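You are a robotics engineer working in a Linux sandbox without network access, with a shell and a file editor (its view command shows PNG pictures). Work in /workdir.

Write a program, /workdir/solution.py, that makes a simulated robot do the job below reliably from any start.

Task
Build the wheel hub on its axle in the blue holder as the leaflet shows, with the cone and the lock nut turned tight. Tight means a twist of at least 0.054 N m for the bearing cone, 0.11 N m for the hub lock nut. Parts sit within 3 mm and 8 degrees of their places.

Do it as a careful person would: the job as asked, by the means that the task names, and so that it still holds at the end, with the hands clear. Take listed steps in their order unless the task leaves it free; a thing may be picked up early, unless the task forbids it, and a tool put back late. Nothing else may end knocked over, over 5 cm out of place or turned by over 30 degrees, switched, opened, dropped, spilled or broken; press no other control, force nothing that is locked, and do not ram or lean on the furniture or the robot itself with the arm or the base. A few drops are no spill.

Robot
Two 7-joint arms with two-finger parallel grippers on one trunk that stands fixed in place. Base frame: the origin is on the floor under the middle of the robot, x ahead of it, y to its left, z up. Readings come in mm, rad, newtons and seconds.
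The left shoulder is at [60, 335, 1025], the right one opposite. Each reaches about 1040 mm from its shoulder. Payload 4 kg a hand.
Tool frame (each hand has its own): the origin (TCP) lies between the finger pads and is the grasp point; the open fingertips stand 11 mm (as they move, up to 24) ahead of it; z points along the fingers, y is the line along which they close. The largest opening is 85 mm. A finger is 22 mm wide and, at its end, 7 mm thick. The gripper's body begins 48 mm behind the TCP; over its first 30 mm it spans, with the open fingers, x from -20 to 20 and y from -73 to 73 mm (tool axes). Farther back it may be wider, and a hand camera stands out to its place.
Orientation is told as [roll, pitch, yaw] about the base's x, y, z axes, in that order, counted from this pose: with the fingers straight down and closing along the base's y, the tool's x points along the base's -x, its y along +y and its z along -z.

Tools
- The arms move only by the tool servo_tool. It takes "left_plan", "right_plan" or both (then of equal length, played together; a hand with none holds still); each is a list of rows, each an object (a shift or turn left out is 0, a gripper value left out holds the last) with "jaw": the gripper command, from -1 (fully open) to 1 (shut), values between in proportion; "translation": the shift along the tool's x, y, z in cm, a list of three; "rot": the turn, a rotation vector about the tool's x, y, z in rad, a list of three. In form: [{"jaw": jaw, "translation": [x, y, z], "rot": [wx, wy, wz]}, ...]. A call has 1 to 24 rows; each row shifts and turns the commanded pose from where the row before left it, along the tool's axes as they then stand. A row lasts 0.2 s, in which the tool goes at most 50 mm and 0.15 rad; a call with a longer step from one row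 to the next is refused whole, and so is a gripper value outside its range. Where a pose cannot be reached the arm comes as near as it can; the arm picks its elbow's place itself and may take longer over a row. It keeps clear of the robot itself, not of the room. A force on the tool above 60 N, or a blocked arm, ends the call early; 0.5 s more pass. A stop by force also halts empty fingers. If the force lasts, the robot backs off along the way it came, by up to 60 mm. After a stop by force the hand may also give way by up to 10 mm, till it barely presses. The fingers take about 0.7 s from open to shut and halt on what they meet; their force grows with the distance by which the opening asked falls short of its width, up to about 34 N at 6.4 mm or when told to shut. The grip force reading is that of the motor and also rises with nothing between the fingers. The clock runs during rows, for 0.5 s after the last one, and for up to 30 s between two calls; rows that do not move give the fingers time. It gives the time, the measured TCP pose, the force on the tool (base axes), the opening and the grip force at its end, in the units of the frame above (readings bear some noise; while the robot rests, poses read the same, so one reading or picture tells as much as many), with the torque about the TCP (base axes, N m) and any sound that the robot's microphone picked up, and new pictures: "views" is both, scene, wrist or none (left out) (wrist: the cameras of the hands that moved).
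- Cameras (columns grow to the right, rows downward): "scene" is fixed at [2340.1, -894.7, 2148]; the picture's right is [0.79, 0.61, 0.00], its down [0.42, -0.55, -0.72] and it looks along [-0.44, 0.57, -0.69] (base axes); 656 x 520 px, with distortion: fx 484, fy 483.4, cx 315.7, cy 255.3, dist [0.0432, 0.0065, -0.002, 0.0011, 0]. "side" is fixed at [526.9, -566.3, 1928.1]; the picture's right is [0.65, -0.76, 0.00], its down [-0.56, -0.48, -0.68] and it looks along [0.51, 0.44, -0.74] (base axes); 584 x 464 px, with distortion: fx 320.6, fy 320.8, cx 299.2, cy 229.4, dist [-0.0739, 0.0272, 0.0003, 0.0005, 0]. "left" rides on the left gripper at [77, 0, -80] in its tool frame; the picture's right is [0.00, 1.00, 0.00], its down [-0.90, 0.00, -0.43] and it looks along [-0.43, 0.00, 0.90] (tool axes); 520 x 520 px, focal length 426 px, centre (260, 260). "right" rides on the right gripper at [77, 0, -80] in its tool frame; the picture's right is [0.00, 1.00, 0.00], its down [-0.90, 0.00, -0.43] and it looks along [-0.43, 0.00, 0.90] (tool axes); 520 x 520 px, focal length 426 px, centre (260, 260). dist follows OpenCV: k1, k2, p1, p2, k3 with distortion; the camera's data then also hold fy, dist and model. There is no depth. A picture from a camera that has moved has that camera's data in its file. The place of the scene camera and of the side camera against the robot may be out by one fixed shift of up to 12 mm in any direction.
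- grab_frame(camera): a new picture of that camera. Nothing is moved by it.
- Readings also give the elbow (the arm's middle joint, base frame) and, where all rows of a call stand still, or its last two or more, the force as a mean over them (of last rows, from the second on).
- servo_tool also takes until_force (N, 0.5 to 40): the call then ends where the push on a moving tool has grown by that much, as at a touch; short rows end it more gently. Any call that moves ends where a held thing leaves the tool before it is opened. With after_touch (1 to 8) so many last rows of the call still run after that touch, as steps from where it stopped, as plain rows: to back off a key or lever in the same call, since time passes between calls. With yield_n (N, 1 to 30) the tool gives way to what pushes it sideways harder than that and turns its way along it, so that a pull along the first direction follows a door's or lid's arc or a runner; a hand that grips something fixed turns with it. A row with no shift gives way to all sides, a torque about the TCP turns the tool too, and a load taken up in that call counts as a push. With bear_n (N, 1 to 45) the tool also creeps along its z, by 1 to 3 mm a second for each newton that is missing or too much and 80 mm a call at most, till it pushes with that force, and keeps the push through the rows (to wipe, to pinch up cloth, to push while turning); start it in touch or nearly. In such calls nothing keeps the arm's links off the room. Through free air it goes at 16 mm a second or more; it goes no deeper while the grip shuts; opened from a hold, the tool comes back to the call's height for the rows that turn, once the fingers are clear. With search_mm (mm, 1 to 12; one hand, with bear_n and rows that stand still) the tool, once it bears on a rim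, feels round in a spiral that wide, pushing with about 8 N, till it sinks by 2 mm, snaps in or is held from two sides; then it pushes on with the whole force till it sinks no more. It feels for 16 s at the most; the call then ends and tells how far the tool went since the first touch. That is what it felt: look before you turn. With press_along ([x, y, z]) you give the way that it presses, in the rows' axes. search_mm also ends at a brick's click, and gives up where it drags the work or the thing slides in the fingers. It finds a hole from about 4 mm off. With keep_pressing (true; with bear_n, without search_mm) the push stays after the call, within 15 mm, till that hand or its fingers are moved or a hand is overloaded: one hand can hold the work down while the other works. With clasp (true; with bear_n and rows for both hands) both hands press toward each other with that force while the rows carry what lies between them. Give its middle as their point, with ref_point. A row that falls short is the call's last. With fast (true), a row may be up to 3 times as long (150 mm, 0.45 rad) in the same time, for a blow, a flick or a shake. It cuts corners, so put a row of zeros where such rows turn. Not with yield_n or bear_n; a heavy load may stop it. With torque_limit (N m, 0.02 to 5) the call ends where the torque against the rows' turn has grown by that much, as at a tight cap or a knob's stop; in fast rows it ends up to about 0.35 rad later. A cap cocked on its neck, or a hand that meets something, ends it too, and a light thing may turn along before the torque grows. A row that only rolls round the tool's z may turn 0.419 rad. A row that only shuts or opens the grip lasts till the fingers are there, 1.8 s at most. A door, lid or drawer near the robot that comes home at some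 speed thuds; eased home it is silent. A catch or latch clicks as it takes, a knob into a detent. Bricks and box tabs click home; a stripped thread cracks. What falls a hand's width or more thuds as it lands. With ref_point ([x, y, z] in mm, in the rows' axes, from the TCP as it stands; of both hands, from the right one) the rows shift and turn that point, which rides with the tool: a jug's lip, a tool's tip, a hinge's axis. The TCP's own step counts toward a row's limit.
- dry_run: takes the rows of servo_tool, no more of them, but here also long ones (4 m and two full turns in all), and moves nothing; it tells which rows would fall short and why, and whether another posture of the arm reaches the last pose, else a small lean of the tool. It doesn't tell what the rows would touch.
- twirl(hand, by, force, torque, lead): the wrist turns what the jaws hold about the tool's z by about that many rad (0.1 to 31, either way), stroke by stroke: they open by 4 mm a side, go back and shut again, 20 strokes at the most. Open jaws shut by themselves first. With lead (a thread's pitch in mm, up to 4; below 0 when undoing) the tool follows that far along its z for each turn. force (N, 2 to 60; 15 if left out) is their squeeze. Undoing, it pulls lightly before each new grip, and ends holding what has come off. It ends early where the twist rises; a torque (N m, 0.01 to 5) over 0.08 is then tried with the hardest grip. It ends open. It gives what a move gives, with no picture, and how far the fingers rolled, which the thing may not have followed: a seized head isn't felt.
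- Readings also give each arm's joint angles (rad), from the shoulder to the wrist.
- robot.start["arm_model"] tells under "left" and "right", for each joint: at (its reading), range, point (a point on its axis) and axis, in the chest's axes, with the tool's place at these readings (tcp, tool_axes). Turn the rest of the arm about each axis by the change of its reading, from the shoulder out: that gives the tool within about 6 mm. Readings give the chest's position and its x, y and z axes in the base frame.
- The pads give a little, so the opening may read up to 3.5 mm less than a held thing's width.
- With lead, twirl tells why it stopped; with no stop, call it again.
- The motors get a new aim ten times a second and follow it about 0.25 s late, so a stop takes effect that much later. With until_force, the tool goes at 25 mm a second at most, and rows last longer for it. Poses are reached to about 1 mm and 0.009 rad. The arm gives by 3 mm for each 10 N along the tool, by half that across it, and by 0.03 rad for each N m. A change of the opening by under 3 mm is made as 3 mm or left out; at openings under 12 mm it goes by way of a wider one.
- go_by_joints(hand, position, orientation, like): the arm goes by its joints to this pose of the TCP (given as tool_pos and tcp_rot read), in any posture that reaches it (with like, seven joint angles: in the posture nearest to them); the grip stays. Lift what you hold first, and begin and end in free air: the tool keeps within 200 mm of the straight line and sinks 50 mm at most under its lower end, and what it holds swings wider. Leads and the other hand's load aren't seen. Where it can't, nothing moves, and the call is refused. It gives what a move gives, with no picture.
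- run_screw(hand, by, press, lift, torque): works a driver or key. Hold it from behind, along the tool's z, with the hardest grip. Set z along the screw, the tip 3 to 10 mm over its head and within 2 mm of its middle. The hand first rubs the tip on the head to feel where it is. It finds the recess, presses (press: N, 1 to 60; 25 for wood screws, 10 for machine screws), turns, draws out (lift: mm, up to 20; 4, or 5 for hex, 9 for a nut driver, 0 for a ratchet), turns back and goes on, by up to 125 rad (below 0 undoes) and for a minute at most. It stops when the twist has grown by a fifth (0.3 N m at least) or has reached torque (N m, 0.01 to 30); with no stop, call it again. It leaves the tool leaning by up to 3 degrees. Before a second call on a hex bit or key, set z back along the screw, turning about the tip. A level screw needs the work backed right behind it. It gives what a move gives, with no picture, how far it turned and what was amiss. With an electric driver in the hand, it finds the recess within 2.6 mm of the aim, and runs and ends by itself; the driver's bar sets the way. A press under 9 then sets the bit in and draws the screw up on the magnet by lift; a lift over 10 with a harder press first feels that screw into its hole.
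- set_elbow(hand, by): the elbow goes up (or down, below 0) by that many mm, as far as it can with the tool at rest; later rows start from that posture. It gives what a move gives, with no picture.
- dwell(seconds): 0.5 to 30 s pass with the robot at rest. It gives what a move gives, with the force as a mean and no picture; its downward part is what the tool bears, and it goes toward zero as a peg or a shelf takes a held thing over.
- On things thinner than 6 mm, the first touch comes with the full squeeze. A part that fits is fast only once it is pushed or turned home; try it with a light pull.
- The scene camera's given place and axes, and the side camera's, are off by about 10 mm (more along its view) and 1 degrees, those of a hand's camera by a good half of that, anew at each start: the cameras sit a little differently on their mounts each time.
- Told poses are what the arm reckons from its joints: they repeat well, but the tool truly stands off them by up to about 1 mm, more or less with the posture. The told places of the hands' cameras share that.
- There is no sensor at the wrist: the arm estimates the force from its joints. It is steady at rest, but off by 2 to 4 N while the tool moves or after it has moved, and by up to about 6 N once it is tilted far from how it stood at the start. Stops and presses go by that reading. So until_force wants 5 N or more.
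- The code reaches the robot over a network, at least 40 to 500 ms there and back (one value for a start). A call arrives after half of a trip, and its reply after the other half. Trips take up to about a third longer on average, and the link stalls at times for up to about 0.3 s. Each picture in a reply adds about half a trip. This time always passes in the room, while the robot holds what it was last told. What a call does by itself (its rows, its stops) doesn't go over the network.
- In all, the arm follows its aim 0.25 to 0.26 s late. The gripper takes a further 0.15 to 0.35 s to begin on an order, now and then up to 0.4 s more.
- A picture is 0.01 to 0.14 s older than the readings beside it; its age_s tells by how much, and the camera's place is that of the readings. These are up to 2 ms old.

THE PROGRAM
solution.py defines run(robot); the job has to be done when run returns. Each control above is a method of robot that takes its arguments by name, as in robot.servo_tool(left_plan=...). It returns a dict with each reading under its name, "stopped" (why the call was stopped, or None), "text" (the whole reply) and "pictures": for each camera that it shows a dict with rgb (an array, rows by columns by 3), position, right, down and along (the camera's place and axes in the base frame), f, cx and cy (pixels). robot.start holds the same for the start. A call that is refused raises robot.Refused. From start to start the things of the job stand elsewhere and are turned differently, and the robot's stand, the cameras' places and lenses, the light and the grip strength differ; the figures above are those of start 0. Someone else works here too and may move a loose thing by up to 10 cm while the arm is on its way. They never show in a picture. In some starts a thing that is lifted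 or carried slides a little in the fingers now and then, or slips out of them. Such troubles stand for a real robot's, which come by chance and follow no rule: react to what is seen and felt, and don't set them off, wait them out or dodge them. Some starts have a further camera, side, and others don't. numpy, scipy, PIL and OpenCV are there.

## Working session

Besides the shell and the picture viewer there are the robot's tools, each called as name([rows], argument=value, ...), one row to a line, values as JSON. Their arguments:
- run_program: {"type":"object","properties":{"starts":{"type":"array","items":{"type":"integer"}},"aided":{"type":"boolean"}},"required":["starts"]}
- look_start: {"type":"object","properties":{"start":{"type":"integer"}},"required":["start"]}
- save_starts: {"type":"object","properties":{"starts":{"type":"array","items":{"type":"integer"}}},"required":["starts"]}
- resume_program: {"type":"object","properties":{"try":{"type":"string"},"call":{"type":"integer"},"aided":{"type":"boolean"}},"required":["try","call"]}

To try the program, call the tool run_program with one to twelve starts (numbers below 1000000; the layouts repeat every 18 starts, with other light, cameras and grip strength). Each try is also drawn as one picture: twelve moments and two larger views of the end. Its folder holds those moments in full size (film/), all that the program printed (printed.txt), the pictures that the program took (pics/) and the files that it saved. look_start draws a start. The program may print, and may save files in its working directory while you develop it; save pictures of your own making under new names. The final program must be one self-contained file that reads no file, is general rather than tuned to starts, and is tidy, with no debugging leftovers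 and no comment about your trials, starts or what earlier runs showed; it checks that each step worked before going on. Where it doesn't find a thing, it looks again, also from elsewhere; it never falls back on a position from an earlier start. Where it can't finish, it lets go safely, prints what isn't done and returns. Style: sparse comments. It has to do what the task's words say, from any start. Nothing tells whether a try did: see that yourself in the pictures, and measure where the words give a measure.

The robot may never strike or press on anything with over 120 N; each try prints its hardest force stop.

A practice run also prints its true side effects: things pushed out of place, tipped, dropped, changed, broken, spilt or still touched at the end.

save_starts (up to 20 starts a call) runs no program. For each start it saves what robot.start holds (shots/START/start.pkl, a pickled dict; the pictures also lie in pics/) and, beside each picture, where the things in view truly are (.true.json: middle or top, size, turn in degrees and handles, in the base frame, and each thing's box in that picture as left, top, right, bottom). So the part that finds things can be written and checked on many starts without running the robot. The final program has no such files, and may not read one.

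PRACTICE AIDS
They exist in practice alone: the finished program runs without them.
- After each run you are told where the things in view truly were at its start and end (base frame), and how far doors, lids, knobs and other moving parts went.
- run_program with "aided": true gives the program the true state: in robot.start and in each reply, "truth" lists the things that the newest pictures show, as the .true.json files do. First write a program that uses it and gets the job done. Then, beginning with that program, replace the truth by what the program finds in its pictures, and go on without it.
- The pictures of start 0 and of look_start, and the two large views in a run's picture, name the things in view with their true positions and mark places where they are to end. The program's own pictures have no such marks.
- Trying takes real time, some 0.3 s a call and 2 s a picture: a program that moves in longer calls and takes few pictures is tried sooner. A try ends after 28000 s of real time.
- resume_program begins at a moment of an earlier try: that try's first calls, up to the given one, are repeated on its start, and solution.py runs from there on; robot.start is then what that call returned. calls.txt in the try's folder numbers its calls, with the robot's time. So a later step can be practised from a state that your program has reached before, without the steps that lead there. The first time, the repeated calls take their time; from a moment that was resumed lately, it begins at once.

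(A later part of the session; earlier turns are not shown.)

```bash
cd /workdir; cat p4_job.py | sed -n 400,770p
```

```text
            self.upset = True
        raise Unfinished(f"the {part.name} could not be found or picked up")

    def draw_near(self, item, cost, failed):
        """Moves the lying shell to a free place if its ends are far easier to take; tells whether that was tried."""
        block = Item(LYING_SHELL, item.middle)
        grasp = self.plan_grip(block, ANY_TILT, failed, np.arctan2(item.axis[1], item.axis[0]))
        debug("ends", cost, grasp.cost, grasp.clash, grasp.yaw - outward(item.middle), grasp.tilt)
        if grasp.clash > 5 or grasp.cost + 100 > cost:
            return False
        if self.take(block, grasp):
            self.loose.remove(item)
            self.raise_held()
            spot = self.free_spot()
            self.carry(spot + 20 * UP, self.easy_yaw(self.foot, spot, grasp.tilt, outward(spot)), grasp.tilt)
            self.lower(spot - 7 * UP)
            item.middle, item.axis = spot + SHELL.radius * UP, self.arm.axes[:, 1]
            self.loose.append(item)
            self.let_go()
        failed.append((item.middle, self.arm.yaw))
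        return True

    def take(self, item, grasp):
        """Comes down on the item and shuts the fingers; tells whether they hold it."""
        arm, part, (_, pos, yaw, tilt, axis, grip, _) = self.arm, item.part, grasp
        hover = pos + (part.below(-axis) - (grip - part.height / 2) * axis[2] + 22) * UP
        arm.grip(part.width + 14)
        if not self.travel(hover, yaw, tilt):
            return False
        arm.settle(np.zeros(3), hover)
        arm.move(arm.aim + pos - hover, step=3, until_force=10)
        debug("down", arm.pos - pos, arm.stopped)
        if arm.pos[2] > pos[2] + 3 or not part.width - 4 < arm.grip(0) < part.width + 3:
            debug("missed", arm.opening)
            arm.grip(part.width + 14)
            arm.move(hover, step=10)
            return False
        axes = turn(yaw * UP) @ turn([0, np.arctan2(axis @ heading_vector(yaw), axis[2]), 0])
        self.held, self.part_axes, self.taken = part, arm.axes.T @ axes, grasp
        self.foot = arm.axes.T @ (item.middle + (grip - part.height / 2) * axis - grip * axes[:, 2] - arm.pos)
        debug("took", arm.opening)
        return True

    def take_again(self, part, foot, tilt):
        """Takes hold of a part that is on the axle, or of the axle in the holder."""
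        pos = foot + part.grip * UP - attitude(self.hub_yaw, tilt) @ self.pinches(part, tilt)[0][0]
        return self.take(standing(part, foot), Grasp(0, pos, self.hub_yaw, tilt, UP, part.grip, 0))

    def lift(self, item):
        part, (x, y, z) = item.part, item.middle
        self.loose.remove(item)
        if item.axis is UP and z - part.height / 2 > self.bench + 14:
            self.pegs += [(x, y, part.hole + 3, self.bench + 18), (x, y, part.hole - 1, self.bench + 24)]
        elif item.axis is UP and z - part.height / 2 > self.bench + 5 and part in (AXLE, CONE):
            self.pegs.append((x, y, 11, self.bench + (27 if part is AXLE else 18)))
        self.raise_held()

    # Handling the held part

    def raise_held(self):
        arm = self.arm
        arm.follow([(arm.aim + rise * UP, arm.yaw, arm.tilt) for rise in (2, 5, 9, 14, 20, 27, 35)])
        self.check_hold()

    def foot_now(self):
        return self.arm.pos + self.arm.axes @ self.foot

    def upright_tilt(self):
        return np.arctan2(self.part_axes[0, 2], -self.part_axes[2, 2])

    def measure_hold(self):
        """Sees how the part really lies in the fingers; tells whether it was made out."""
        part, grip, view = self.held, self.taken.grip, self.picture()
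        outline = {AXLE: AXLE.rims_from, SHELL: shell_outline, CONE: cone_outline}.get(part, part.outline)
        pinch, step = self.foot + self.part_axes[:, 2] * grip, 0.02 if part is AXLE else 0.04
        fits = []
        for pitch in step * (np.arange(-42, 43) if part is SHELL and self.upset else np.arange(-15, 16)):
            axes = turn([0, pitch, 0]) @ self.part_axes
            guess = view.tcp + view.tool_axes @ (pinch - axes[:, 2] * grip)
            place, fit = locate([view], outline, guess, [6, 1.2, 6], view.tool_axes @ axes, pull=0.015)
            fits.append((fit - 0.25 * min(abs(pitch), 0.25), fit, place, axes))
        _, fit, place, axes = max(fits, key=lambda f: f[0])
        debug("hold", part.name, fit, np.arcsin(np.cross(self.part_axes[:, 2], axes[:, 2])[1]),
              place - view.tcp - view.tool_axes @ (pinch - axes[:, 2] * grip), self.arm.opening)
        if fit < (0.12 if part in (AXLE, SHELL) else 0.2):
            return False
        self.foot, self.part_axes = view.tool_axes.T @ (place - view.tcp), axes
        return True

    def carry(self, goal, yaw, tilt):
        return self.travel(goal - attitude(yaw, tilt) @ self.foot, yaw, tilt)

    def lower(self, goal, step=1.2, force=8):
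        """Lowers the held part's foot to the goal, or till it touches; gives how far it stays above."""
        self.arm.move(self.arm.aim + goal - self.foot_now(), step=step, until_force=force)
        self.check_hold()
        debug("lower", self.foot_now() - goal, self.foot_now()[2] - self.base[2], bool(self.arm.stopped))
        return self.foot_now()[2] - goal[2]

    def wiggle(self, radius):
        """Circles the held part under a light push, so that it finds its seat."""
        arm = self.arm
        spiral = [radius * t * heading_vector(4 * np.pi * t) for t in np.linspace(0, 1, 20)] + [np.zeros(3)]
        down = (-UP @ arm.aim_axes).tolist()
        arm.follow([(arm.aim + s, arm.yaw, arm.tilt) for s in spiral], bear_n=6, press_along=down)
        arm.resync()
        self.check_hold()
        debug("wiggle", self.foot_now() - self.base, self.arm.stopped)

    def let_go(self):
        width, self.held = self.held.width, None
        self.arm.grip(width + 14)
        self.arm.move(self.arm.aim + 40 * UP, step=15)

    def laying_pose(self, spot, tilt_costs):
        """The pose that sets the held part on the spot as upright as may be, the axle flat, and easy to take."""
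        part, axis = self.held, self.part_axes[:, 2]
        middle = self.foot + part.height / 2 * axis
        tilt = np.clip(wrap(self.upright_tilt() + np.pi / 2, np.pi) if part is AXLE else self.upright_tilt(), -0.5, 0.9)

        def taking(yaw):
            laid = attitude(yaw, tilt) @ axis
            return self.plan_grip(Item(part, spot + part.below(laid) * UP, laid), tilt_costs, []).cost

        yaw = self.easy_yaw(middle, spot + 30 * UP, tilt, outward(spot), taking)
        pos = spot - attitude(yaw, tilt) @ middle
        pos[2] = self.bench - (self.riding() @ attitude(yaw, tilt).T)[:, 2].min()
        return pos, yaw, tilt

    def set_aside(self, tilt_costs=STEEP):
        """Puts the held part on a free place of the bench, or the axle back where it stood."""
        part, self.upset = self.held, True
        if part is AXLE and self.taken.axis[2] == 1:
            pos, yaw, tilt = self.taken[1:4]
            self.travel(pos + 30 * UP, yaw, tilt)
        else:
            spot = self.free_spot()
            for _ in range(2):
                pos, yaw, tilt = self.laying_pose(spot, tilt_costs)
                self.travel(pos + 20 * UP, yaw, tilt)
                self.measure_hold()
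        debug("aside", part.name, pos, tilt, self.upright_tilt())
        self.lower(self.foot_now() + (pos[2] - 7 - self.arm.pos[2]) * UP)
        axis = self.arm.axes @ self.part_axes[:, 2]
        item = Item(part, self.foot_now() + part.height / 2 * axis, axis)
        self.let_go()
        self.loose.append(item)

    def after_slip(self):
        """Clears the hand; tells whether the part was lost over the holder."""
        near = apart(self.foot_now(), self.holder) < 20
        debug("SLIP", self.held.name, self.foot_now(), self.foot_now() - self.base, self.arm.opening)
        print(f"The {self.held.name} slipped out of the fingers.")
        self.upset = True
        self.let_go()
        return near

    def axle_yaw(self, tilt):
        """A yaw that lines the axle's nut up with the jaws if its flats are known, and leaves room to turn it."""
        def turning(yaw):
            return np.mean([strain(self.base + 20 * UP - attitude(y, tilt) @ self.foot, y, tilt)
                            for y in (yaw - 0.5, yaw + 0.5)])

        if self.taken.axis[2] < 1:
            return self.easy_yaw(self.foot, self.base, tilt, self.arm.yaw, turning)
        lined_up = self.taken.yaw + self.heading - self.axle_flats
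        about = outward(self.base) + wrap(lined_up - outward(self.base), np.pi / 3)
        return self.easy_yaw(self.foot, self.base, tilt, about, turning, np.pi / 3)

    def engage(self, release, tilt_costs):
        """Starts the held part on the axle, or the axle in the bore; tries round about where it stands on a rim."""
        arm, part = self.arm, self.held
        mouth, depth = self.base + 15.5 * UP if part is AXLE else self.tip, 25 if part is SHELL else 10
        for shift in [np.zeros(3)] * 2 + [r * heading_vector(a * np.pi / 3) for r in (1.8, 3.2) for a in range(6)]:
            tilt = self.upright_tilt()
            if np.interp(tilt, *tilt_costs) > 100:
                return False
            if part is AXLE:
                yaw = self.axle_yaw(tilt)
            else:
                yaw = self.easy_yaw(self.foot, self.on_axis(release), tilt, self.hub_yaw)
            self.carry(mouth + 21 * UP + 40 * heading_vector(yaw), yaw, tilt)
            if not self.measure_hold():
                return False
            if abs(self.upright_tilt() - tilt) > 0.3:
                continue
            if not self.carry(mouth + shift + 5 * UP, yaw, self.upright_tilt()):
                return False
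            arm.settle(self.foot, mouth + shift + 4 * UP)
            self.check_hold()
            if self.lower(mouth + shift - depth * UP) < 3:
                return True
            arm.move(arm.aim + 8 * UP, step=4)
            self.check_hold()
        return False

    # The steps

    def clear_holder(self):
        if any(map(self.by_holder, self.known(CONE))):
            for _ in range(4):
                try:
                    self.fetch(CONE, STEEP)
                    return self.set_aside()
                except Slipped:
                    self.after_slip()

    def sink_axle(self):
        """Lowers the axle into the bore, turning it to and fro till its nut goes between the jaws."""
        arm = self.arm
        for yaw in arm.yaw + 0.08 * np.array([2, -2, -4, 4, 6, -6, -7, -5, -3, -1, 1, 3, 5, 7, 0]):
            if self.lower(self.base - 3 * UP) < 5.5:
                break
            arm.move(arm.aim + 3.5 * UP, step=3)
            pos = arm.aim + (arm.aim_axes - attitude(yaw, arm.tilt)) @ self.foot
            arm.move(pos, yaw, torque_limit=0.25 + 0.3 * abs(arm.tilt))
            self.check_hold()
            debug("twist", arm.stopped)
        else:
            self.lower(self.base - 3 * UP)

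    def slide_down(self, release):
        """Leads the held part down the axle, as far as the hand has room."""
        arm = self.arm
        if abs(arm.tilt - LEAN) > 0.12:
            release = max(release, (90 if arm.tilt < LEAN else 55) - self.held.grip)
        hand = self.on_axis(release) + (hand_points(arm.opening) - self.foot) @ arm.axes.T
        goal = self.on_axis(release + max(0, Relief(self.obstacles(), self.bench, 4).depth(hand) + 5))
        if 100 < release < 115:
            goal[:2] = self.cup[:2]
        if self.foot_now()[2] > goal[2] + 15:
            self.lower(self.on_axis(goal[2] - self.base[2] + 12), step=4, force=10)
        if self.lower(goal - 2.5 * UP) > 5.5:
            self.wiggle(1.8)

    def check_hub(self, part, seat, before, sure):
        """Looks whether the part has come onto the axle, or the axle into the holder; gives its place or None."""
        self.stack.append((*self.base[:2], part.width / 2 + 1, self.base[2] + seat + part.height))
        self.view_hub()
        points = self.on_axis(seat) + (np.arange(32, 60, 4)[:, None] * UP if part is AXLE else part.face)
        change = np.median([np.linalg.norm(a.looks(points) - b.looks(points), axis=1)
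                            for a, b in zip(before, self.hub_views)])
        debug("change", change)
        if change > (0.15 if sure else 0.25):
            return self.measure_hub(part, seat)
        self.stack.pop()
        return None

    def put_on(self, part, seat, release, slack):
        before, place = self.hub_views, None
        tilt_costs = STEEP if part is AXLE else DEEP if seat + part.grip < 90 else SHALLOW
        for _ in range(8):
            sure = False
            try:
                if place is None:
                    self.fetch(part, tilt_costs)
                    if not self.engage(release, tilt_costs):
                        self.set_aside(tilt_costs)
                        continue
                if place is None or self.take_again(part, place, 0.0 if part is AXLE else LEAN):
                    self.sink_axle() if part is AXLE else self.slide_down(release)
                    self.let_go()
                    sure = True
            except Slipped:
                if not self.after_slip():
                    continue
            place = self.check_hub(part, seat, before, sure)
            if place is not None and place[2] < self.base[2] + seat + slack and (self.upright or part is not AXLE):
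                if part is SHELL:
                    self.cup = place
                return
        raise Unfinished(f"the {part.name} would not go to its place")

    def twirl(self, pos, angle, torque):
        """Turns what stands between the fingers; gives the turns made, and whether the twist stopped them."""
        arm = self.arm
        arm.move(pos, tilt=0.0, step=8)
        arm.settle(np.zeros(3), pos)
        reply = self.robot.twirl(hand="left", by=angle, lead=float(np.sign(angle)), torque=torque)
        arm.note(reply)
        arm.jaw = 1 - 2 * arm.opening / 85
        arm.resync()
        debug("twirl", arm.pos - pos, arm.yaw - outward(pos), arm.opening, arm.stopped, reply["fingers rolled"])
        return abs(reply["fingers rolled"]) / (2 * np.pi), "twist" in (arm.stopped or "")

    def screw_down(self, part, start):
        """Turns the part home and tight; tells whether its thread has taken."""
        arm, (needed, torque, least) = self.arm, THREADS[part]
        seat = start - needed
        for attempt in range(4):
            pos = self.on_axis(seat + part.height - 5.5) + tip_ahead(part.width) * UP
            arm.grip(part.width + 12)
            self.travel(pos + 35 * UP, outward(pos), 0.0)
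            total = stops = 0
            while stops < STOPS and total < needed + 3:
                turns, stopped = self.twirl(pos, 2 * np.pi, torque)
                total, stops = total + max(turns, 0.2), (stops + 1) * stopped
            arm.move(arm.aim + 40 * UP, step=15)
            self.view_hub()
            place = self.measure_hub(part, seat)
            home = place[2] < self.base[2] + seat + 2.2
            if home and stops == STOPS:
                return True
            if home and not stops and attempt and part is NUT:
                return False
            if home:
                torque = max(least, 0.75 * torque)
            elif self.take_again(part, place, 0.0):
                if stops:
                    self.twirl(arm.aim, -2 * np.pi, 0.25)
                else:
                    with suppress(Slipped):
                        self.wiggle(2.5)
                self.let_go()
        raise Unfinished(f"the {part.name} did not come tight")

    def turn_nut_over(self):
        """Takes the loose nut off the axle from the side, and lays it down the other way up."""
        item, tilt = standing(NUT, self.on_axis(122)), 1.65
        pinch = np.array([-8.5, 0, tip_ahead(NUT.width) - 5])
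        yaw = self.easy_yaw(pinch, item.middle, tilt, self.hub_yaw)
        if not self.take(item, Grasp(0, item.middle - attitude(yaw, tilt) @ pinch, yaw, tilt, UP, NUT.grip, 0)):
            raise Unfinished("the lock nut spins freely and could not be taken off")
        self.stack.pop()
        self.foot, self.part_axes = self.foot + NUT.height * self.part_axes[:, 2], self.part_axes * [-1, 1, -1]
        try:
            self.raise_held()
            self.set_aside(SHALLOW)
        except Slipped:
            self.after_slip()
        self.view_hub()

    def do_step(self, part, seat, release, slack):
        for _ in range(4):
            self.put_on(part, seat, release, slack)
            if part not in THREADS or self.screw_down(part, seat):
                return
            self.turn_nut_over()
        raise Unfinished("the lock nut does not take on the thread")

    def build(self):
        Arm(self.robot, "right").move([380, -450, 1100])
        self.map_bench()
        self.measure_holder()
        self.clear_holder()
        while self.todo:
            self.do_step(*self.todo[0])
            self.todo.pop(0)

    def withdraw(self):
        try:
            if self.held:
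                self.set_aside()
        except Slipped:
            self.after_slip()
        self.arm.move([*self.arm.aim[:2], max(self.arm.aim[2], self.bench + 310)], step=25)


def run(robot):
    job = Job(robot)
    try:
        job.build()
        print("The hub is built, with the cone and the lock nut tight.")
    except (Unfinished, Slipped, robot.Refused) as trouble:
        print(f"Stopped: {trouble}. Not done: {', '.join(step[0].name for step in job.todo)}.")
    job.withdraw()
```

```bash
cd /workdir; cat p1_geo.py p3_arm.py
```

```text
"""Builds the wheel hub on its axle with the left arm, guided by that hand's camera and by touch."""
import itertools
from collections import namedtuple
from contextlib import suppress

import cv2
import numpy as np
from scipy.optimize import least_squares
from scipy.spatial.transform import Rotation

UP = np.array([0.0, 0.0, 1.0])
SHOULDER = np.array([60.0, 335.0, 1025.0])
DOWN_POSE = np.diag([-1.0, 1.0, -1.0])
CAMERA_AT = np.array([77.0, 0.0, -80.0])
CAMERA_AXES = np.array([[0, -0.9031, -0.4295], [1, 0, 0], [0, -0.4295, 0.9031]])
# At this tilt the camera looks straight down, and the axle passes between it and the gripper's body.
LEAN = 0.47


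# Geometry

def turn(vector):
    return Rotation.from_rotvec(vector).as_matrix()


def attitude(yaw, tilt):
    """Tool axes. A tilt above 0 swings the fingers toward the camera's side."""
    return turn([0, 0, yaw]) @ turn([0, tilt, 0]) @ DOWN_POSE


def outward(point):
    """The yaw that puts the camera on the side away from the shoulder."""
    return np.arctan2(point[1] - SHOULDER[1], point[0] - SHOULDER[0]) + np.pi


def wrap(angle, period=2 * np.pi):
    return (angle + period / 2) % period - period / 2


def unit(v):
    return v / (np.linalg.norm(v, axis=-1, keepdims=True) + 1e-9)


def heading_vector(angle):
    return np.array([np.cos(angle), np.sin(angle), 0.0])


def apart(a, b):
    return np.linalg.norm((a - b)[..., :2], axis=-1)


def ramp(x, low, high):
    return np.clip((x - low) / (high - low), 0, 1)


def grid(span, step):
    axes = [np.arange(-round(s / step), round(s / step) + 1.0) * step for s in span]
    return np.stack(np.meshgrid(*axes, indexing="ij"), -1).reshape(-1, 3)


def tip_ahead(opening):
    return float(np.interp(opening, [0, 18, 32, 45, 65, 85], [23.8, 23.6, 22.8, 21.2, 17.0, 10.5]))


# An outline is a pair of arrays: points, and the direction of the edge at each.

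def circle(radius, z, n=40):
    a = np.arange(n) * 2 * np.pi / n
    c, s = np.cos(a), np.sin(a)
    return np.c_[radius * c, radius * s, np.full(n, z)], np.c_[-s, c, 0 * c]


def joined(*outlines):
    return tuple(np.vstack(a) for a in zip(*outlines))


def circles(*sizes):
    return joined(*[circle(*size) for size in sizes])


def lines(*ends, n=8):
    ends = np.array(ends, float)
    points = [a + (b - a) * t for a, b in ends for t in (np.arange(n) + 0.5) / n]
    return np.array(points), np.repeat([(b - a) / np.linalg.norm(b - a) for a, b in ends], n, axis=0)


def polygon(corners, n=8):
    return lines(*zip(corners, corners[1:] + corners[:1]), n=n)


def rectangle(length, width, z, x=0.0, n=8):
    return polygon([(x + a * length / 2, b * width / 2, z) for a, b in ((1, 1), (-1, 1), (-1, -1), (1, -1))], n)


def hexagon(across, z):
    return polygon([heading_vector((k + 0.5) * np.pi / 3) * across / np.sqrt(3) + z * UP for k in range(6)])


def flanks(toward, *spans):
    """The sides of upright cylinders (radius, bottom, top), as seen from the given direction."""
    side = heading_vector(np.arctan2(toward[1], toward[0]) + np.pi / 2)
    ends = [(s * r * side + low * UP, s * r * side + high * UP) for r, low, high in spans for s in (-1, 1)]
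    return lines(*ends, n=12)


def turned(outline, axes):
    return tuple(a @ axes.T for a in outline)


# Moving

class Arm:
    """One arm. Its yaw is kept unwrapped, so that the last joint stays within its range."""

    def __init__(self, robot, side):
        self.robot, self.side = robot, side
        self.jaw = float(np.clip(1 - 2 * robot.start[side + "_opening"] / 85, -1, 1))
        self.note(robot.start)
        self.resync()

    def note(self, reply):
        self.stopped = reply["stopped"]
        self.pos = np.array(reply[self.side + "_tool_pos"], float)
        self.axes = Rotation.from_euler("xyz", reply[self.side + "_tcp_rot"]).as_matrix() @ DOWN_POSE
        self.opening = reply[self.side + "_opening"]
        self.joints = reply[self.side + "_joint angles"]

    def resync(self):
        """Takes the measured pose as the commanded one."""
        self.aim, self.aim_axes = self.pos.copy(), self.axes.copy()
        _, self.tilt, yaw = Rotation.from_matrix(self.axes @ DOWN_POSE).as_euler("xyz")
        about = outward(self.pos) - self.joints[6] - self.joints[4] * np.cos(self.joints[5])
        self.yaw = about + wrap(yaw - about)

    def play(self, rows, **options):
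        for i in range(0, len(rows), 24):
            self.note(self.robot.servo_tool(**{self.side + "_plan": rows[i:i + 24]}, **options))
            if self.stopped:
                break

    def follow(self, poses, step=40.0, **options):
        """Goes through the poses (position, yaw, tilt); tells whether it came to the last."""
        rows = []
        for pos, yaw, tilt in poses:
            askew = Rotation.from_matrix(attitude(self.yaw, self.tilt).T @ self.aim_axes).as_rotvec()
            angle = np.hypot(yaw - self.yaw, tilt - self.tilt) + np.linalg.norm(askew)
            n = int(max(1, np.ceil(np.linalg.norm(pos - self.aim) / step), np.ceil(angle / 0.14)))
            axes = [attitude(self.yaw + (yaw - self.yaw) * t, self.tilt + (tilt - self.tilt) * t)
                    @ turn(askew * (1 - t)) for t in np.linspace(0, 1, n + 1)]
            rows += [{"jaw": self.jaw, "rot": Rotation.from_matrix(a.T @ b).as_rotvec().tolist(),
                      "translation": (a.T @ (pos - self.aim) / n / 10).tolist()} for a, b in zip(axes, axes[1:])]
            self.aim, self.aim_axes, self.yaw, self.tilt = np.array(pos, float), axes[-1], yaw, tilt
        self.play(rows + [{"jaw": self.jaw}] * (0 if options else 2), **options)
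        askew = Rotation.from_matrix(self.axes.T @ self.aim_axes).magnitude()
        if self.stopped or np.linalg.norm(self.pos - self.aim) > 4 or askew > 0.06:
            self.resync()
            return False
        return True

    def move(self, pos, yaw=None, tilt=None, step=40.0, **options):
        pose = np.array(pos, float), self.yaw if yaw is None else yaw, self.tilt if tilt is None else tilt
        return self.follow([pose], step, **options)

    def settle(self, where, goal):
        """Brings a point of the tool to its goal, against the arm's small sticking."""
        for _ in range(4):
            error = goal - self.pos - self.axes @ where
            if np.linalg.norm(error) < 0.45:
                break
            self.move(self.aim + error * (0.8 if np.linalg.norm(error) < 2 else 1), step=10)

    def wound_up(self):
        return abs(self.joints[2]) > 2.2 or abs(self.joints[4]) > 2.6 or abs(self.joints[0]) > 2.4

    def unwind(self, pos):
        """Goes by the joints to the plain posture with the fingers down at `pos`."""
        yaw = outward(pos)
        with suppress(self.robot.Refused):
            self.note(self.robot.go_by_joints(hand=self.side, position=pos.tolist(), orientation=[0, 0, wrap(yaw)],
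                                              like=[np.pi - yaw, 0.4, 0, 1.3, 0, 1.4, 0]))
        self.resync()

    def grip(self, opening):
        self.jaw = float(np.clip(1 - 2 * opening / 85, -1, 1))
        self.play([{"jaw": self.jaw}] * 3)
        return self.opening


def hand_points(opening):
    """Points on the fingers, the gripper, its camera and the wrist, in the tool's axes."""
    half, tip = opening / 2, tip_ahead(opening)
    boxes = [((-11, 11), (half, half + 7.5), (tip - 20, tip), 4),
             ((-11, 11), (half, half + 13), (tip - 40, tip - 20), 7),
             ((-19, 19), (half - 5, min(half + 33, 73)), (tip - 62, tip - 40), 10),
             ((-20, 20), (0, 62 + half / 4), (-95, -48), 14),
             ((-57, 40), (0, 45), (-320, -80), 25),
             ((40, 103), (0, 17), (-130, -72), 15),
             ((40, 82), (0, 46), (-175, -140), 20)]
    points = np.vstack([list(itertools.product(*[np.linspace(a, b, int((b - a) / step) + 2) for a, b in sides]))
                        for *sides, step in boxes])
    return np.vstack([points, points * [1, -1, 1]])


def wrist_at(pos, yaw, tilt):
    """The place of the wrist, from the shoulder."""
    return pos - 310 * attitude(yaw, tilt)[:, 2] - SHOULDER


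def strain(pos, yaw, tilt):
    """How awkward a pose is for the left arm: 0 is easy, 100 is out of reach."""
    wrist = wrist_at(pos, yaw, tilt)
    reach = np.linalg.norm(wrist)
    slope = np.arcsin(wrist[2] / reach) - np.arccos(np.clip((reach ** 2 - 78200) / (629 * reach), -1, 1))
    forearm = np.cos(slope) * heading_vector(np.arctan2(wrist[1], wrist[0])) + np.sin(slope) * UP
    bend = np.arccos(forearm @ attitude(yaw, tilt)[:, 2])
    spin = abs(yaw - outward(pos))
    return (100 * (ramp(reach, 712, 738) + ramp(reach, 285, 245) + ramp(bend, 1.9, 2.05) + ramp(spin, 2.5, 3.0))
            + 15 * ramp(bend, 0.4, 0.1) + 2 * spin + max(0, reach - 738))


class Relief:
    """A height map of the bench, made of upright cylinders (x, y, radius, top) widened by a margin."""

    def __init__(self, cylinders, bench, margin):
        self.bench, self.corner = bench, np.array([-300.0, -800.0])
        self.heights = np.full((2200, 1800), bench, np.float32)
        for x, y, radius, top in sorted(cylinders, key=lambda c: c[3]):
            middle = np.round(([x, y] - self.corner) * 16).astype(int)
            cv2.circle(self.heights, middle.tolist(), int((radius + margin) * 16), float(top), -1, shift=4)

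    def under(self, points):
        column, row = np.round(points[:, :2] - self.corner).astype(int).T
        return self.heights[np.clip(row, 0, 2199), np.clip(column, 0, 1799)]

    def depth(self, points):
        """How deep the points reach into what stands there; below 0 if they are clear of it."""
        return (self.under(points) - points[:, 2]).max()
```

```bash
cd /workdir; cat p2_see.py; cat rel.py
```

```text
# Seeing

COLOURS = {
    "any": lambda light, warm, green: 1,
    "steel": lambda light, warm, green: ramp(warm, -0.08, -0.2) * ramp(cv2.erode(warm, None), -0.8, -0.6),
    "paper": lambda light, warm, green: COLOURS["steel"](light, warm, green) * ramp(light, -0.6, -0.4),
    "black": lambda light, warm, green: ramp(light, -0.4, -1.0) * ramp(warm, 0.3, 0.1),
    "iron": lambda light, warm, green: np.maximum(COLOURS["steel"](light, warm, green) * ramp(light, 0.1, -0.2),
                                                  COLOURS["black"](light, warm, green)),
    "orange": lambda light, warm, green: ramp(warm, 0.18, 0.32) * ramp(green, 0.02, -0.03),
    "brass": lambda light, warm, green: ramp(warm, 0.2, 0.4) * ramp(green, 0.08, 0.15),
    "wood": lambda light, warm, green: ramp(warm, -0.14, -0.08) * ramp(green, 0.02, 0.04),
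    "bench": lambda light, warm, green: ramp(warm, -0.14, -0.08) * ramp(warm, 0.28, 0.2),
    "bare": lambda light, warm, green: ramp(np.abs(warm), 0.14, 0.07) * ramp(green, 0.04, 0.02)}


class Camera:
    """What is learnt about the hand's camera: its true seat, and the colour it gives the bench."""

    def __init__(self):
        self.mount = np.zeros(6)
        self.bench_colour = None


class View:
    def __init__(self, picture, camera, opening):
        self.rgb, self.camera, self.opening = picture["rgb"], camera, opening
        self.f, self.centre = picture["f"], np.array([picture["cx"], picture["cy"]], float)
        self.told_at = np.array(picture["position"], float)
        self.told_axes = np.array([picture["right"], picture["down"], picture["along"]], float).T
        self.tool_axes = Rotation.from_matrix(self.told_axes @ CAMERA_AXES.T).as_matrix()
        self.tcp = self.told_at - self.tool_axes @ CAMERA_AT
        r, g, b = np.moveaxis(np.log(self.rgb.astype(np.float32) + 12), -1, 0)
        self.logs = np.dstack([(r + 2 * g + b) / 4, r - b, g - (r + b) / 2])
        self.cache = {}
        self.remount()
        self.clear = self.unhidden()

    def remount(self):
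        self.at = self.told_at + self.told_axes @ self.camera.mount[:3]
        self.axes = self.told_axes @ turn(self.camera.mount[3:])

    def project(self, points):
        q = (points - self.at) @ self.axes
        return self.centre + self.f * q[..., :2] / np.maximum(q[..., 2:], 1e-3)

    def on_plane(self, pixels, z):
        xy = (np.asarray(pixels, float) - self.centre) / self.f
        rays = np.concatenate([xy, np.ones_like(xy[..., :1])], -1) @ self.axes.T
        return self.at + rays * (z - self.at[2]) / rays[..., 2:]

    def gradients(self, blur):
        if blur not in self.cache:
            image = cv2.GaussianBlur(self.logs * np.float32([1, 1.5, 2]), (0, 0), blur)
            self.cache[blur] = [cv2.Sobel(image, -1, i, 1 - i, scale=np.hypot(blur, 1) * 2.5 / 8) for i in (1, 0)]
        return self.cache[blur]

    def unhidden(self):
        """1 where the fingers do not hide the scene."""
        mask = np.ones(self.rgb.shape[:2], np.uint8)
        half, tip = self.opening / 2, tip_ahead(self.opening)
        for side in (-1, 1):
            for x, outer, near, far in ((12, half + 9, tip + 1, tip - 40), (20, half + 32, tip - 40, -60)):
                corners = np.array(list(itertools.product((-x, x), (side * half, side * outer), (near, far))))
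                pixels = self.project(self.tcp + corners @ self.tool_axes.T)
                cv2.fillConvexPoly(mask, cv2.convexHull(pixels.astype(np.int32)), 0)
        return mask

    def tint(self, colour):
        """How well each pixel has the named colour, judged against that of the bench; 0 on the fingers."""
        if colour.startswith("not "):
            return self.clear - self.tint(colour[4:])
        if colour not in self.cache:
            channels = np.moveaxis(cv2.GaussianBlur(self.logs, (0, 0), 0.7) - self.camera.bench_colour, -1, 0)
            self.cache[colour] = np.float32(COLOURS[colour](*channels) * self.clear)
        return self.cache[colour]

    def shade(self, colour, points):
        return sample(self.tint(colour), self.project(points))

    def share(self, colour, places, points):
        return self.shade(colour, places[:, None] + points).mean(1)

    def looks(self, points):
        """Colour and graininess at each point, for comparing pictures taken at different times."""
        soft = cv2.GaussianBlur(self.logs, (0, 0), 2.5)
        grain = np.abs(cv2.GaussianBlur(self.logs[..., 0], (0, 0), 0.8) - soft[..., 0])
        image = np.dstack([soft - np.median(soft, axis=(0, 1)), 5 * cv2.GaussianBlur(grain, (0, 0), 2.5)])
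        return sample(image, self.project(points))

    def edges(self, points, tangents, blur):
        """Edge strength at the points, across the tangents, from 0 to 1."""
        pixels = self.project(points)
        t = unit(self.project(points + 0.2 * tangents) - pixels)
        gx, gy = (sample(g, pixels) for g in self.gradients(blur))
        across = np.linalg.norm(gx * t[..., 1:] - gy * t[..., :1], axis=-1)
        along = np.linalg.norm(gx * t[..., :1] + gy * t[..., 1:], axis=-1)
        strength = np.maximum(across - along, 0)
        return strength / (strength + 0.3)

    def fit(self, outline, places, blur):
        return self.edges(places[:, None] + outline[0], outline[1], blur).mean(1)


def sample(image, pixels):
    flat = np.clip(pixels.reshape(-1, 2), -9, 9999).astype(np.float32)
    block = np.resize(flat, (-(-len(flat) // 1024), 1024, 2))
    values = cv2.remap(image, block, None, cv2.INTER_LINEAR)
    return values.reshape((-1,) + image.shape[2:])[:len(flat)].reshape(pixels.shape[:-1] + image.shape[2:])


def locate(views, outline, guess, span, axes=np.eye(3), pull=0.0):
    """The place within `span` of the guess where the outline fits best, and its score. Each mm off costs `pull`."""
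    place, span = np.array(guess, float), np.array(span, float)
    outlines = [turned(outline((v.at - place) @ axes) if callable(outline) else outline, axes) for v in views]
    for step, blur in ((1.2, 1.8), (0.5, 1.0), (0.15, 0.8)):
        places = place + grid(span, step) @ axes.T
        score = np.mean([v.fit(o, places, blur) for v, o in zip(views, outlines)], axis=0)
        score -= pull * np.linalg.norm(places - guess, axis=1)
        place, span = places[score.argmax()], (span > 0) * step * 1.2
    return place, score.max()


def best_turn(views, outline, place, angles):
    scores = [sum(v.fit(turned(outline, turn(a * UP)), place[None], 1.2)[0] for v in views) for a in angles]
    return angles[int(np.argmax(scores))]


def bench_colour(views):
    """The warm colour that fills most of the pictures."""
    pixels = np.vstack([v.logs[::4, ::4].reshape(-1, 3) for v in views])
    return np.median(pixels[pixels[:, 1] > np.percentile(pixels[:, 1], 85) - 0.3], axis=0)


def calibrate(views, camera, bench):
    """Sets the camera's seat from the grain of the bench; gives the bench's height and the matches that agree."""
    sift, features = cv2.SIFT_create(contrastThreshold=0.004), []
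    for v in views:
        grey, bare = cv2.cvtColor(v.rgb, cv2.COLOR_RGB2GRAY), np.uint8(cv2.blur(v.tint("bare"), (11, 11)) > 0.6)
        features.append(sift.compute(grey, sorted(sift.detect(grey, bare), key=lambda key: -key.response)[:1500]))
    pairs = []
    for (a, (keys_a, codes_a)), (b, (keys_b, codes_b)) in itertools.combinations(zip(views, features), 2):
        if min(len(keys_a), len(keys_b)) > 2:
            good = [m for m, n in cv2.BFMatcher().knnMatch(codes_a, codes_b, k=2) if m.distance < 0.75 * n.distance]
            pixels = np.reshape([keys_a[m.queryIdx].pt + keys_b[m.trainIdx].pt for m in good], (-1, 4)) - 0.25
            pairs.append((a, pixels[:, :2], b, pixels[:, 2:]))

    def gaps(x):
        camera.mount = x[:6]
        for v in views:
            v.remount()
        return np.vstack([(a.on_plane(p, x[6]) - b.on_plane(q, x[6]))[:, :2] for a, p, b, q in pairs])

    x, scale = np.r_[camera.mount, bench], np.array([5, 5, 5, 0.01, 0.01, 0.01, 10])
    for limit in (30, 5, 1.5):
        near = np.linalg.norm(gaps(x), axis=1) < limit
        x = least_squares(lambda y: np.r_[gaps(y)[near].ravel(), 0.1 * (y / scale)[:6]], x,
                          loss="cauchy", f_scale=limit / 4, x_scale=scale).x
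    return x[6], int((np.linalg.norm(gaps(x), axis=1) < 1).sum())


def spot_holder(views, bench):
    """Rough middle and heading of the blue plate, or None."""
    found = []
    for v in views:
        warm = cv2.GaussianBlur(v.logs[..., 1], (0, 0), 1) - bench_colour([v])[1]
        blue = cv2.morphologyEx(np.uint8(warm < -0.72), cv2.MORPH_CLOSE, np.ones((3, 3)))
        for contour in cv2.findContours(blue, cv2.RETR_EXTERNAL, cv2.CHAIN_APPROX_SIMPLE)[0]:
            hull = cv2.convexHull(contour)
            flat = np.float32(v.on_plane(hull[:, 0], bench + 10)[:, :2])
            if 3000 < cv2.contourArea(flat) < 13000:
                inside = cv2.fillConvexPoly(np.zeros_like(blue), hull, 1)
                around = np.median(warm[cv2.dilate(inside, np.ones((17, 17))) > inside])
                middle, (a, b), angle = cv2.minAreaRect(flat)
                misfit = abs(max(a, b) - 110) + abs(min(a, b) - 70)
                if around > -0.2:
                    score = blue[inside > 0].mean() - misfit / 100
                    found.append((score, np.r_[middle, bench], np.radians(angle + 90 * (a < b))))
    return max(found, key=lambda f: f[0])[1:] if found else None


def find_boards(views, middle):
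    """The (middle, length, width, heading) of each wooden board round about the given point of their level."""
    places = grid([420, 420, 0], 2) + middle
    wood = sum(v.shade("wood", places) for v in views) / (sum(v.shade("any", places) for v in views) + 0.1)
    wood = cv2.morphologyEx(np.uint8(cv2.blur(wood.reshape(421, 421).T, (3, 3)) > 0.5), cv2.MORPH_OPEN, np.ones((5, 5)))
    boxes = [cv2.minAreaRect(c * 2) for c in cv2.findContours(wood, cv2.RETR_EXTERNAL, cv2.CHAIN_APPROX_SIMPLE)[0]
             if cv2.contourArea(c * 2) > 2000]
    return [(places[0] + [x, y, 0], a + 2, b + 2, np.radians(angle)) for (x, y), (a, b), angle in boxes]


def find_leaflet(views, bench, heading):
    """Points on the tent-shaped leaflet, which stands along the bench, fitted from one of the paper's corners."""
    corners = []
    for v in views:
        paper = cv2.morphologyEx(np.uint8(v.tint("paper") > 0.5), cv2.MORPH_OPEN, np.ones((3, 3)))
        beside = cv2.blur(v.tint("bench"), (25, 25), borderType=cv2.BORDER_CONSTANT)
        for contour in cv2.findContours(paper, cv2.RETR_EXTERNAL, cv2.CHAIN_APPROX_SIMPLE)[0]:
            if cv2.contourArea(contour) > 1500:
                pixels = cv2.approxPolyDP(cv2.convexHull(contour), 12, True)[:, 0]
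                corners += [v.on_plane(p, bench) for p in pixels if beside[p[1], p[0]] > 0.55]
    rim = lines(*[((x, y, 0), end) for y in (0, 193) for x, end in
                  ((0, (210, y, 0)), (210, (420, y, 0)), (0, (0, 96.5, 265)), (420, (420, 96.5, 265)))])
    x, y, _ = grid([210, 96, 0], 12).T
    faces = np.c_[x + 210, y + 96.5, 265 - np.abs(y) * 265 / 96.5]
    inner = faces[(np.abs(x) < 195) & (faces[:, 2] > 10)][::5]
    best, points, corners = 0.0, np.zeros((0, 3)), np.array(corners)
    for yaw, ends, sides in itertools.product(np.arange(-0.6, 0.6, 0.025) if len(corners) else [], (-1, 1), (-1, 1)):
        axes = turn((heading + yaw) * UP) * [ends, sides, 1]
        score = sum(v.fit(turned(rim, axes), corners, 1.8) + 0.3 * v.share("paper", corners, inner @ axes.T)
                    - 2 * v.share("bench", corners, inner @ axes.T) for v in views)
        if score.max() > best:
            best, points = score.max(), faces @ axes.T + corners[score.argmax()]
    return points


# The parts. Heights count from a part's foot.

class Part:
    """A turned part, made of cylinders (radius, bottom, top). It is `width` wide at the height `grip`, where
    the fingers take it. From above it shows its `outline`, and its colour at the height `face`."""

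    def __init__(self, name, colour, width, grip, hole, face, outline, cylinders):
        self.name, self.colour, self.outline = name, colour, outline
        self.width, self.grip, self.hole = width, grip, hole
        self.radius, self.height = max(c[0] for c in cylinders), cylinders[0][1] + cylinders[-1][2]
        self.cylinders = np.array(cylinders) - [0, self.height / 2, self.height / 2]
        self.reversible = [c[0] for c in cylinders] == [c[0] for c in cylinders[::-1]]
        self.face = circles(*[(hole + (width / 2 - hole) * t, face, 12) for t in (0.35, 0.7)])[0]
        self.rims, self.tangents = self.skin(0, 2.5)
        self.inside, self.around = self.skin(-1.2, 6)[0], self.skin(2.5, 5)[0]
        rays = [np.array([np.sin(a), 0, np.cos(a)]) for a in np.linspace(0, np.pi, 37)]
        steps = np.arange(0.5, 60, 0.5)[:, None]
        self.shown = np.array([self.misses(self.rims, steps * ray, -0.3) for ray in rays])
        self.beside = np.array([self.misses(self.around, np.r_[steps, -steps] * ray, 1.5) for ray in rays])

    def skin(self, grown, spacing):
        """The rims and flanks about the part's middle, for an eye on the side of +x."""
        rims = [(r + grown, z) for r, low, high in self.cylinders for z in (low - grown, high + grown)]
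        rims += [(self.hole - grown, s * (self.cylinders[-1, 2] + min(grown, 0))) for s in (-1, 1) if self.hole]
        sides = [lines(((0, s * (r + grown), low), (0, s * (r + grown), high)), n=int((high - low) / spacing) + 1)
                 for r, low, high in self.cylinders for s in (-1, 1)]
        return joined(*sides, *[circle(r, z, int(min(r, 14) * 6 / spacing) + 2) for r, z in rims])

    def misses(self, points, steps, grown):
        x, y, z = np.moveaxis(points[:, None] + steps, -1, 0)
        r = np.hypot(x, y)
        hits = [(r < radius + grown) & (z > low - grown) & (z < high + grown) for radius, low, high in self.cylinders]
        return ~(np.any(hits, 0) & (r >= self.hole - grown)).any(1)

    def rims_from(self, toward):
        shown = self.shown[round(np.arccos(unit(toward)[2]) * 36 / np.pi)]
        outline = self.rims[shown] + self.height / 2 * UP, self.tangents[shown]
        return turned(outline, turn(np.arctan2(toward[1], toward[0]) * UP))

    def below(self, axes):
        """How far the part reaches under its middle."""
        (r, low, high), up = self.cylinders.T, axes[..., 2:]
        return (r * np.sqrt(np.maximum(1 - up ** 2, 0)) - np.minimum(low * up, high * up)).max(-1)

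    def likeness(self, view, middles, axes, blur):
        """How well the colour and, given a blur, the edges in the picture fit each pose."""
        toward = unit(view.at - middles)
        side = unit(np.cross(axes, toward))
        frames = np.stack([np.cross(side, axes), side, axes], 1)
        polar = np.round(np.arccos((axes * toward).sum(1)) * 36 / np.pi).astype(int)
        inside = view.shade(self.colour, middles[:, None] + self.inside @ frames)
        around = 1 - view.shade("not " + self.colour, middles[:, None] + self.around @ frames)
        halves = [inside[:, side * self.inside[:, 2] >= 0].mean(1) for side in (-1, 1)]
        score = np.minimum(*halves) - 1.3 * np.average(around, 1, self.beside[polar])
        if blur:
            edges = view.edges(middles[:, None] + self.rims @ frames, self.tangents @ frames, blur)
            score += 2 * np.average(edges, 1, self.shown[polar])
        return score


def axle_outline(toward):
    return joined(circles((4.3, 146), (10.5, 37), (10.5, 28.5)), flanks(toward, (4, 55, 93), (4.4, 98, 144)))


def cone_outline(toward):
    """The rims, with more weight on the two ends of the bore: they show best how the cone leans."""
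    points, tangents = circles((CONE.hole, 0), (CONE.hole, CONE.height))
    rays = np.arange(0.5, 60, 0.5)[:, None] * unit(toward - points)[:, None]
    shown = CONE.misses(points - CONE.height / 2 * UP, rays, -0.3)
    return joined(CONE.rims_from(toward), (points[shown], tangents[shown]))


def shell_outline(toward):
    """The edges that an eye near by can see. The bore begins at the bottom of each cup."""
    rims = (28, 57, 60), (28, 54, 60), (18.7, 66, 40), (19, 57, 20), (6.7, 56, 40)
    points, tangents = joined(circles(*rims, *[(r, 66 - z, n) for r, z, n in rims]), flanks(toward, (13.5, 17, 49)))
    x, y, z = np.moveaxis(points + np.arange(0.5, 70, 0.5)[:, None, None] * unit(toward - points), -1, 0)
    r, z = np.hypot(x, y), np.abs(z - 33)
    solid = (r < np.select([z < 21.3, z < 23.7, z < 32.7], [13.2, 27.7, 18.7])) & (r > np.where(z < 22.7, 6.8, 15.3))
    return points[~solid.any(0)], tangents[~solid.any(0)]


def tip_outline(toward):
    return joined(circle(4.3, 0), flanks(toward, (4.4, -15, -1)))


AXLE = Part("axle", "iron", 9, 131, 0, 146, axle_outline,
            [(4.3, 0, 17), (9.2, 17, 28.5), (10.5, 28.5, 37), (8.25, 37, 42.5), (6.2, 42.5, 50.5), (4.3, 50.5, 146)])
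RING = Part("dust ring", "orange", 32, 2.5, 8.5, 5, circles((16, 5), (8.5, 5)), [(16, 0, 5)])
CAGE = Part("ball cage", "steel", 28, 3.5, 7, 4, circles((14, 4), (7, 4)), [(14, 1.25, 5.75)])
SHELL = Part("hub shell", "steel", 56, 55.5, 6.5, 57, circles((28, 57, 80), (6.6, 56), (18.5, 66)),
             [(19, 0, 9), (28, 9, 12), (13.5, 12, 54), (28, 54, 57), (19, 57, 66)])
CONE = Part("bearing cone", "steel", 21, 18, 4.8, 22, circles((10.4, 22), (4.7, 22)),
            [(5.9, 0, 8), (8.25, 8, 13.5), (10.5, 13.5, 22)])
SPACER = Part("brass spacer", "brass", 18, 2.5, 4.9, 5, circles((8.8, 5), (4.9, 5)), [(8.8, 0, 5)])
NUT = Part("lock nut", "steel", 17.4, 4, 4.9, 8, circles((8.9, 8), (4.8, 8)), [(9.1, 0, 8)])
# The shell on its side, as a block that the fingers take by its two ends.
LYING_SHELL = Part("hub shell", "steel", 66, 28, 0, 56, None, [(38, 0, 56)])
LEAST_LIKENESS = {AXLE: 0.8, RING: 1.4, CAGE: 1.0, SHELL: 0.8, CONE: 1.05, SPACER: 1.4, NUT: 1.0}
SHAFT = np.arange(30, 140, 12)[:, None] * UP
HOLDER_TOP = joined(circle(5, 42.5), *[rectangle(6.5, 23.5, 49, x) for x in (-12.2, 12.2)])
HOLDER = joined(HOLDER_TOP, rectangle(109, 69, 10, n=16))
# Parts stand on the bench, on a board or plate, or on a peg.
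LEVELS = np.array([0.0, 10.0, 18.0])


def find_standing(views, part, middle, span, bench):
    """The places of such parts that stand upright within `span` of the middle, the surest first."""
    inside = SHAFT if part is AXLE else part.face
    around = circle(26, 0, 16)[0] if part is AXLE else circle(part.radius * 1.15 + 2.5, part.face[0, 2], 16)[0]

    def shade(view, places):
        if part is AXLE:
            return view.share(part.colour, places, inside) * view.share("wood", places, around)
        share = view.share(part.colour, places, inside) - view.share(part.colour, places, around)
        if part in (CONE, NUT):
            deep = view.share("black", places, circles((0.5, part.height, 2), (2.5, part.height, 6))[0])
            share *= 1 - 0.6 * np.abs(deep - (part is CONE))
        return share

    step = max(2.5, part.width / 7)
    heights = [9] if span > 200 else LEVELS
    places = np.vstack([grid([span, span, 0], step) + [*middle[:2], bench + z] for z in heights])
    seen = np.array([v.share("any", places, inside[::3]) > 0.7 for v in views])
    rough, found = sum(shade(v, places) * s for v, s in zip(views, seen)) / (seen.sum(0) + 0.3), []
    while rough.max() > 0.2 and len(found) < 6:
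        best = rough.argmax()
        rough[apart(places, places[best]) < max(15, part.width * 0.75)] = 0
        seeing = list(itertools.compress(views, seen[:, best]))
        place, fit = locate(seeing, part.outline, places[best], [step, step, 9 * (len(seeing) > 1)])
        found.append((fit * np.mean([shade(v, place[None])[0] for v in seeing]), place))
        debug("cand", part.name, place, fit, found[-1][0], len(seeing))
    found.sort(key=lambda f: -f[0])
    return [place for score, place in found if score > (0.13 if part is AXLE else 0.22)]


def find_anyhow(views, part, middle, span, ground):
    """The score, middle and axis of the likeliest such part on the `ground` near the middle, however it lies."""
    rng, size = np.random.default_rng(0), max(part.radius, part.height / 2)

    def mean(score, middles):
        seen = [v.shade("any", middles) for v in views]
        return sum(w * score(v) for w, v in zip(seen, views) if w.any()) / (sum(seen) + 0.3)

    def sunk(middles, axes):
        lowest = np.maximum(ground.bench + part.below(axes), ground.under(middles) + min(part.grip, part.width / 2.5))
        return lowest - 2 - middles[:, 2]

    def judge(middles, axes, blur):
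        unsteady = ramp(middles[:, 2] - ground.under(middles), 35, 80) * (axes[:, 2] < 0.99)
        return (mean(lambda v: part.likeness(v, middles, axes, blur), middles) - unsteady
                - 0.1 * np.maximum(sunk(middles, axes), 0))

    spots = np.vstack([grid([span, span, 0], 4) + [*middle[:2], ground.bench + z] for z in (5, 20, 35)])
    disc = circles((part.width * 0.4, 0, 8), (part.width * 0.25, 0, 4))[0]
    halo, other = circle(part.width * 0.75 + 6, 0, 12)[0], "not " + part.colour
    odds = mean(lambda v: v.share(part.colour, spots, disc) - 1.3 + 1.3 * v.share(other, spots, halo), spots)
    odds = np.maximum(odds * (ground.under(spots) < spots[:, 2]), 0.01) ** 3
    axes = unit(rng.normal(size=(60000, 3)))
    axes[::8] = UP
    middles = spots[rng.choice(len(spots), len(axes), p=odds / odds.sum())] + rng.uniform(-1, 1, axes.shape) * [2, 2, 6]
    middles += axes * rng.uniform(-1, 1, (len(axes), 1)) * max(0, part.height / 2 - part.radius)
    resting = np.argsort(np.abs(sunk(middles, axes) + 11) > 12, kind="stable")[:6000]
    middles, axes = middles[resting], axes[resting]
    scores = judge(middles, axes, 0)
    for step, keep in zip(np.geomspace(3, 0.2, 16), np.geomspace(80, 3, 16).astype(int)):
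        best = np.argsort(-scores)[:keep]
        noise = rng.normal(size=(2, keep, 30, 3)) * step * (np.arange(30) > 0)[:, None]
        middles, axes = middles[best, None] + noise[0], unit(axes[best, None] + noise[1] / size)
        scores = judge(middles.reshape(-1, 3), axes.reshape(-1, 3), 1.8 if step > 0.6 else 1.0).reshape(keep, 30)
        best = np.arange(keep), scores.argmax(1)
        scores, middles, axes = scores[best], middles[best], axes[best]
    return max(zip(scores, middles, axes), key=lambda found: found[0])
# builds the release file: lib.py without the debug statements
import ast, sys
src = "".join(open(f).read() for f in ("p1_geo.py", "p2_see.py", "p3_arm.py", "p4_job.py"))
drop = set()
for n in ast.walk(ast.parse(src)):
    if isinstance(n, ast.Expr) and isinstance(n.value, ast.Call) and getattr(n.value.func, "id", "") == "debug":
        drop |= set(range(n.lineno, n.end_lineno + 1))
out = "".join(l for i, l in enumerate(src.splitlines(True), 1) if i not in drop)
assert "debug" not in out
compile(out, "solution.py", "exec")
open(sys.argv[1] if len(sys.argv) > 1 else "solution.py", "w").write(out)
print(len(out.splitlines()), "lines; longest", max(map(len, out.splitlines())))
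```

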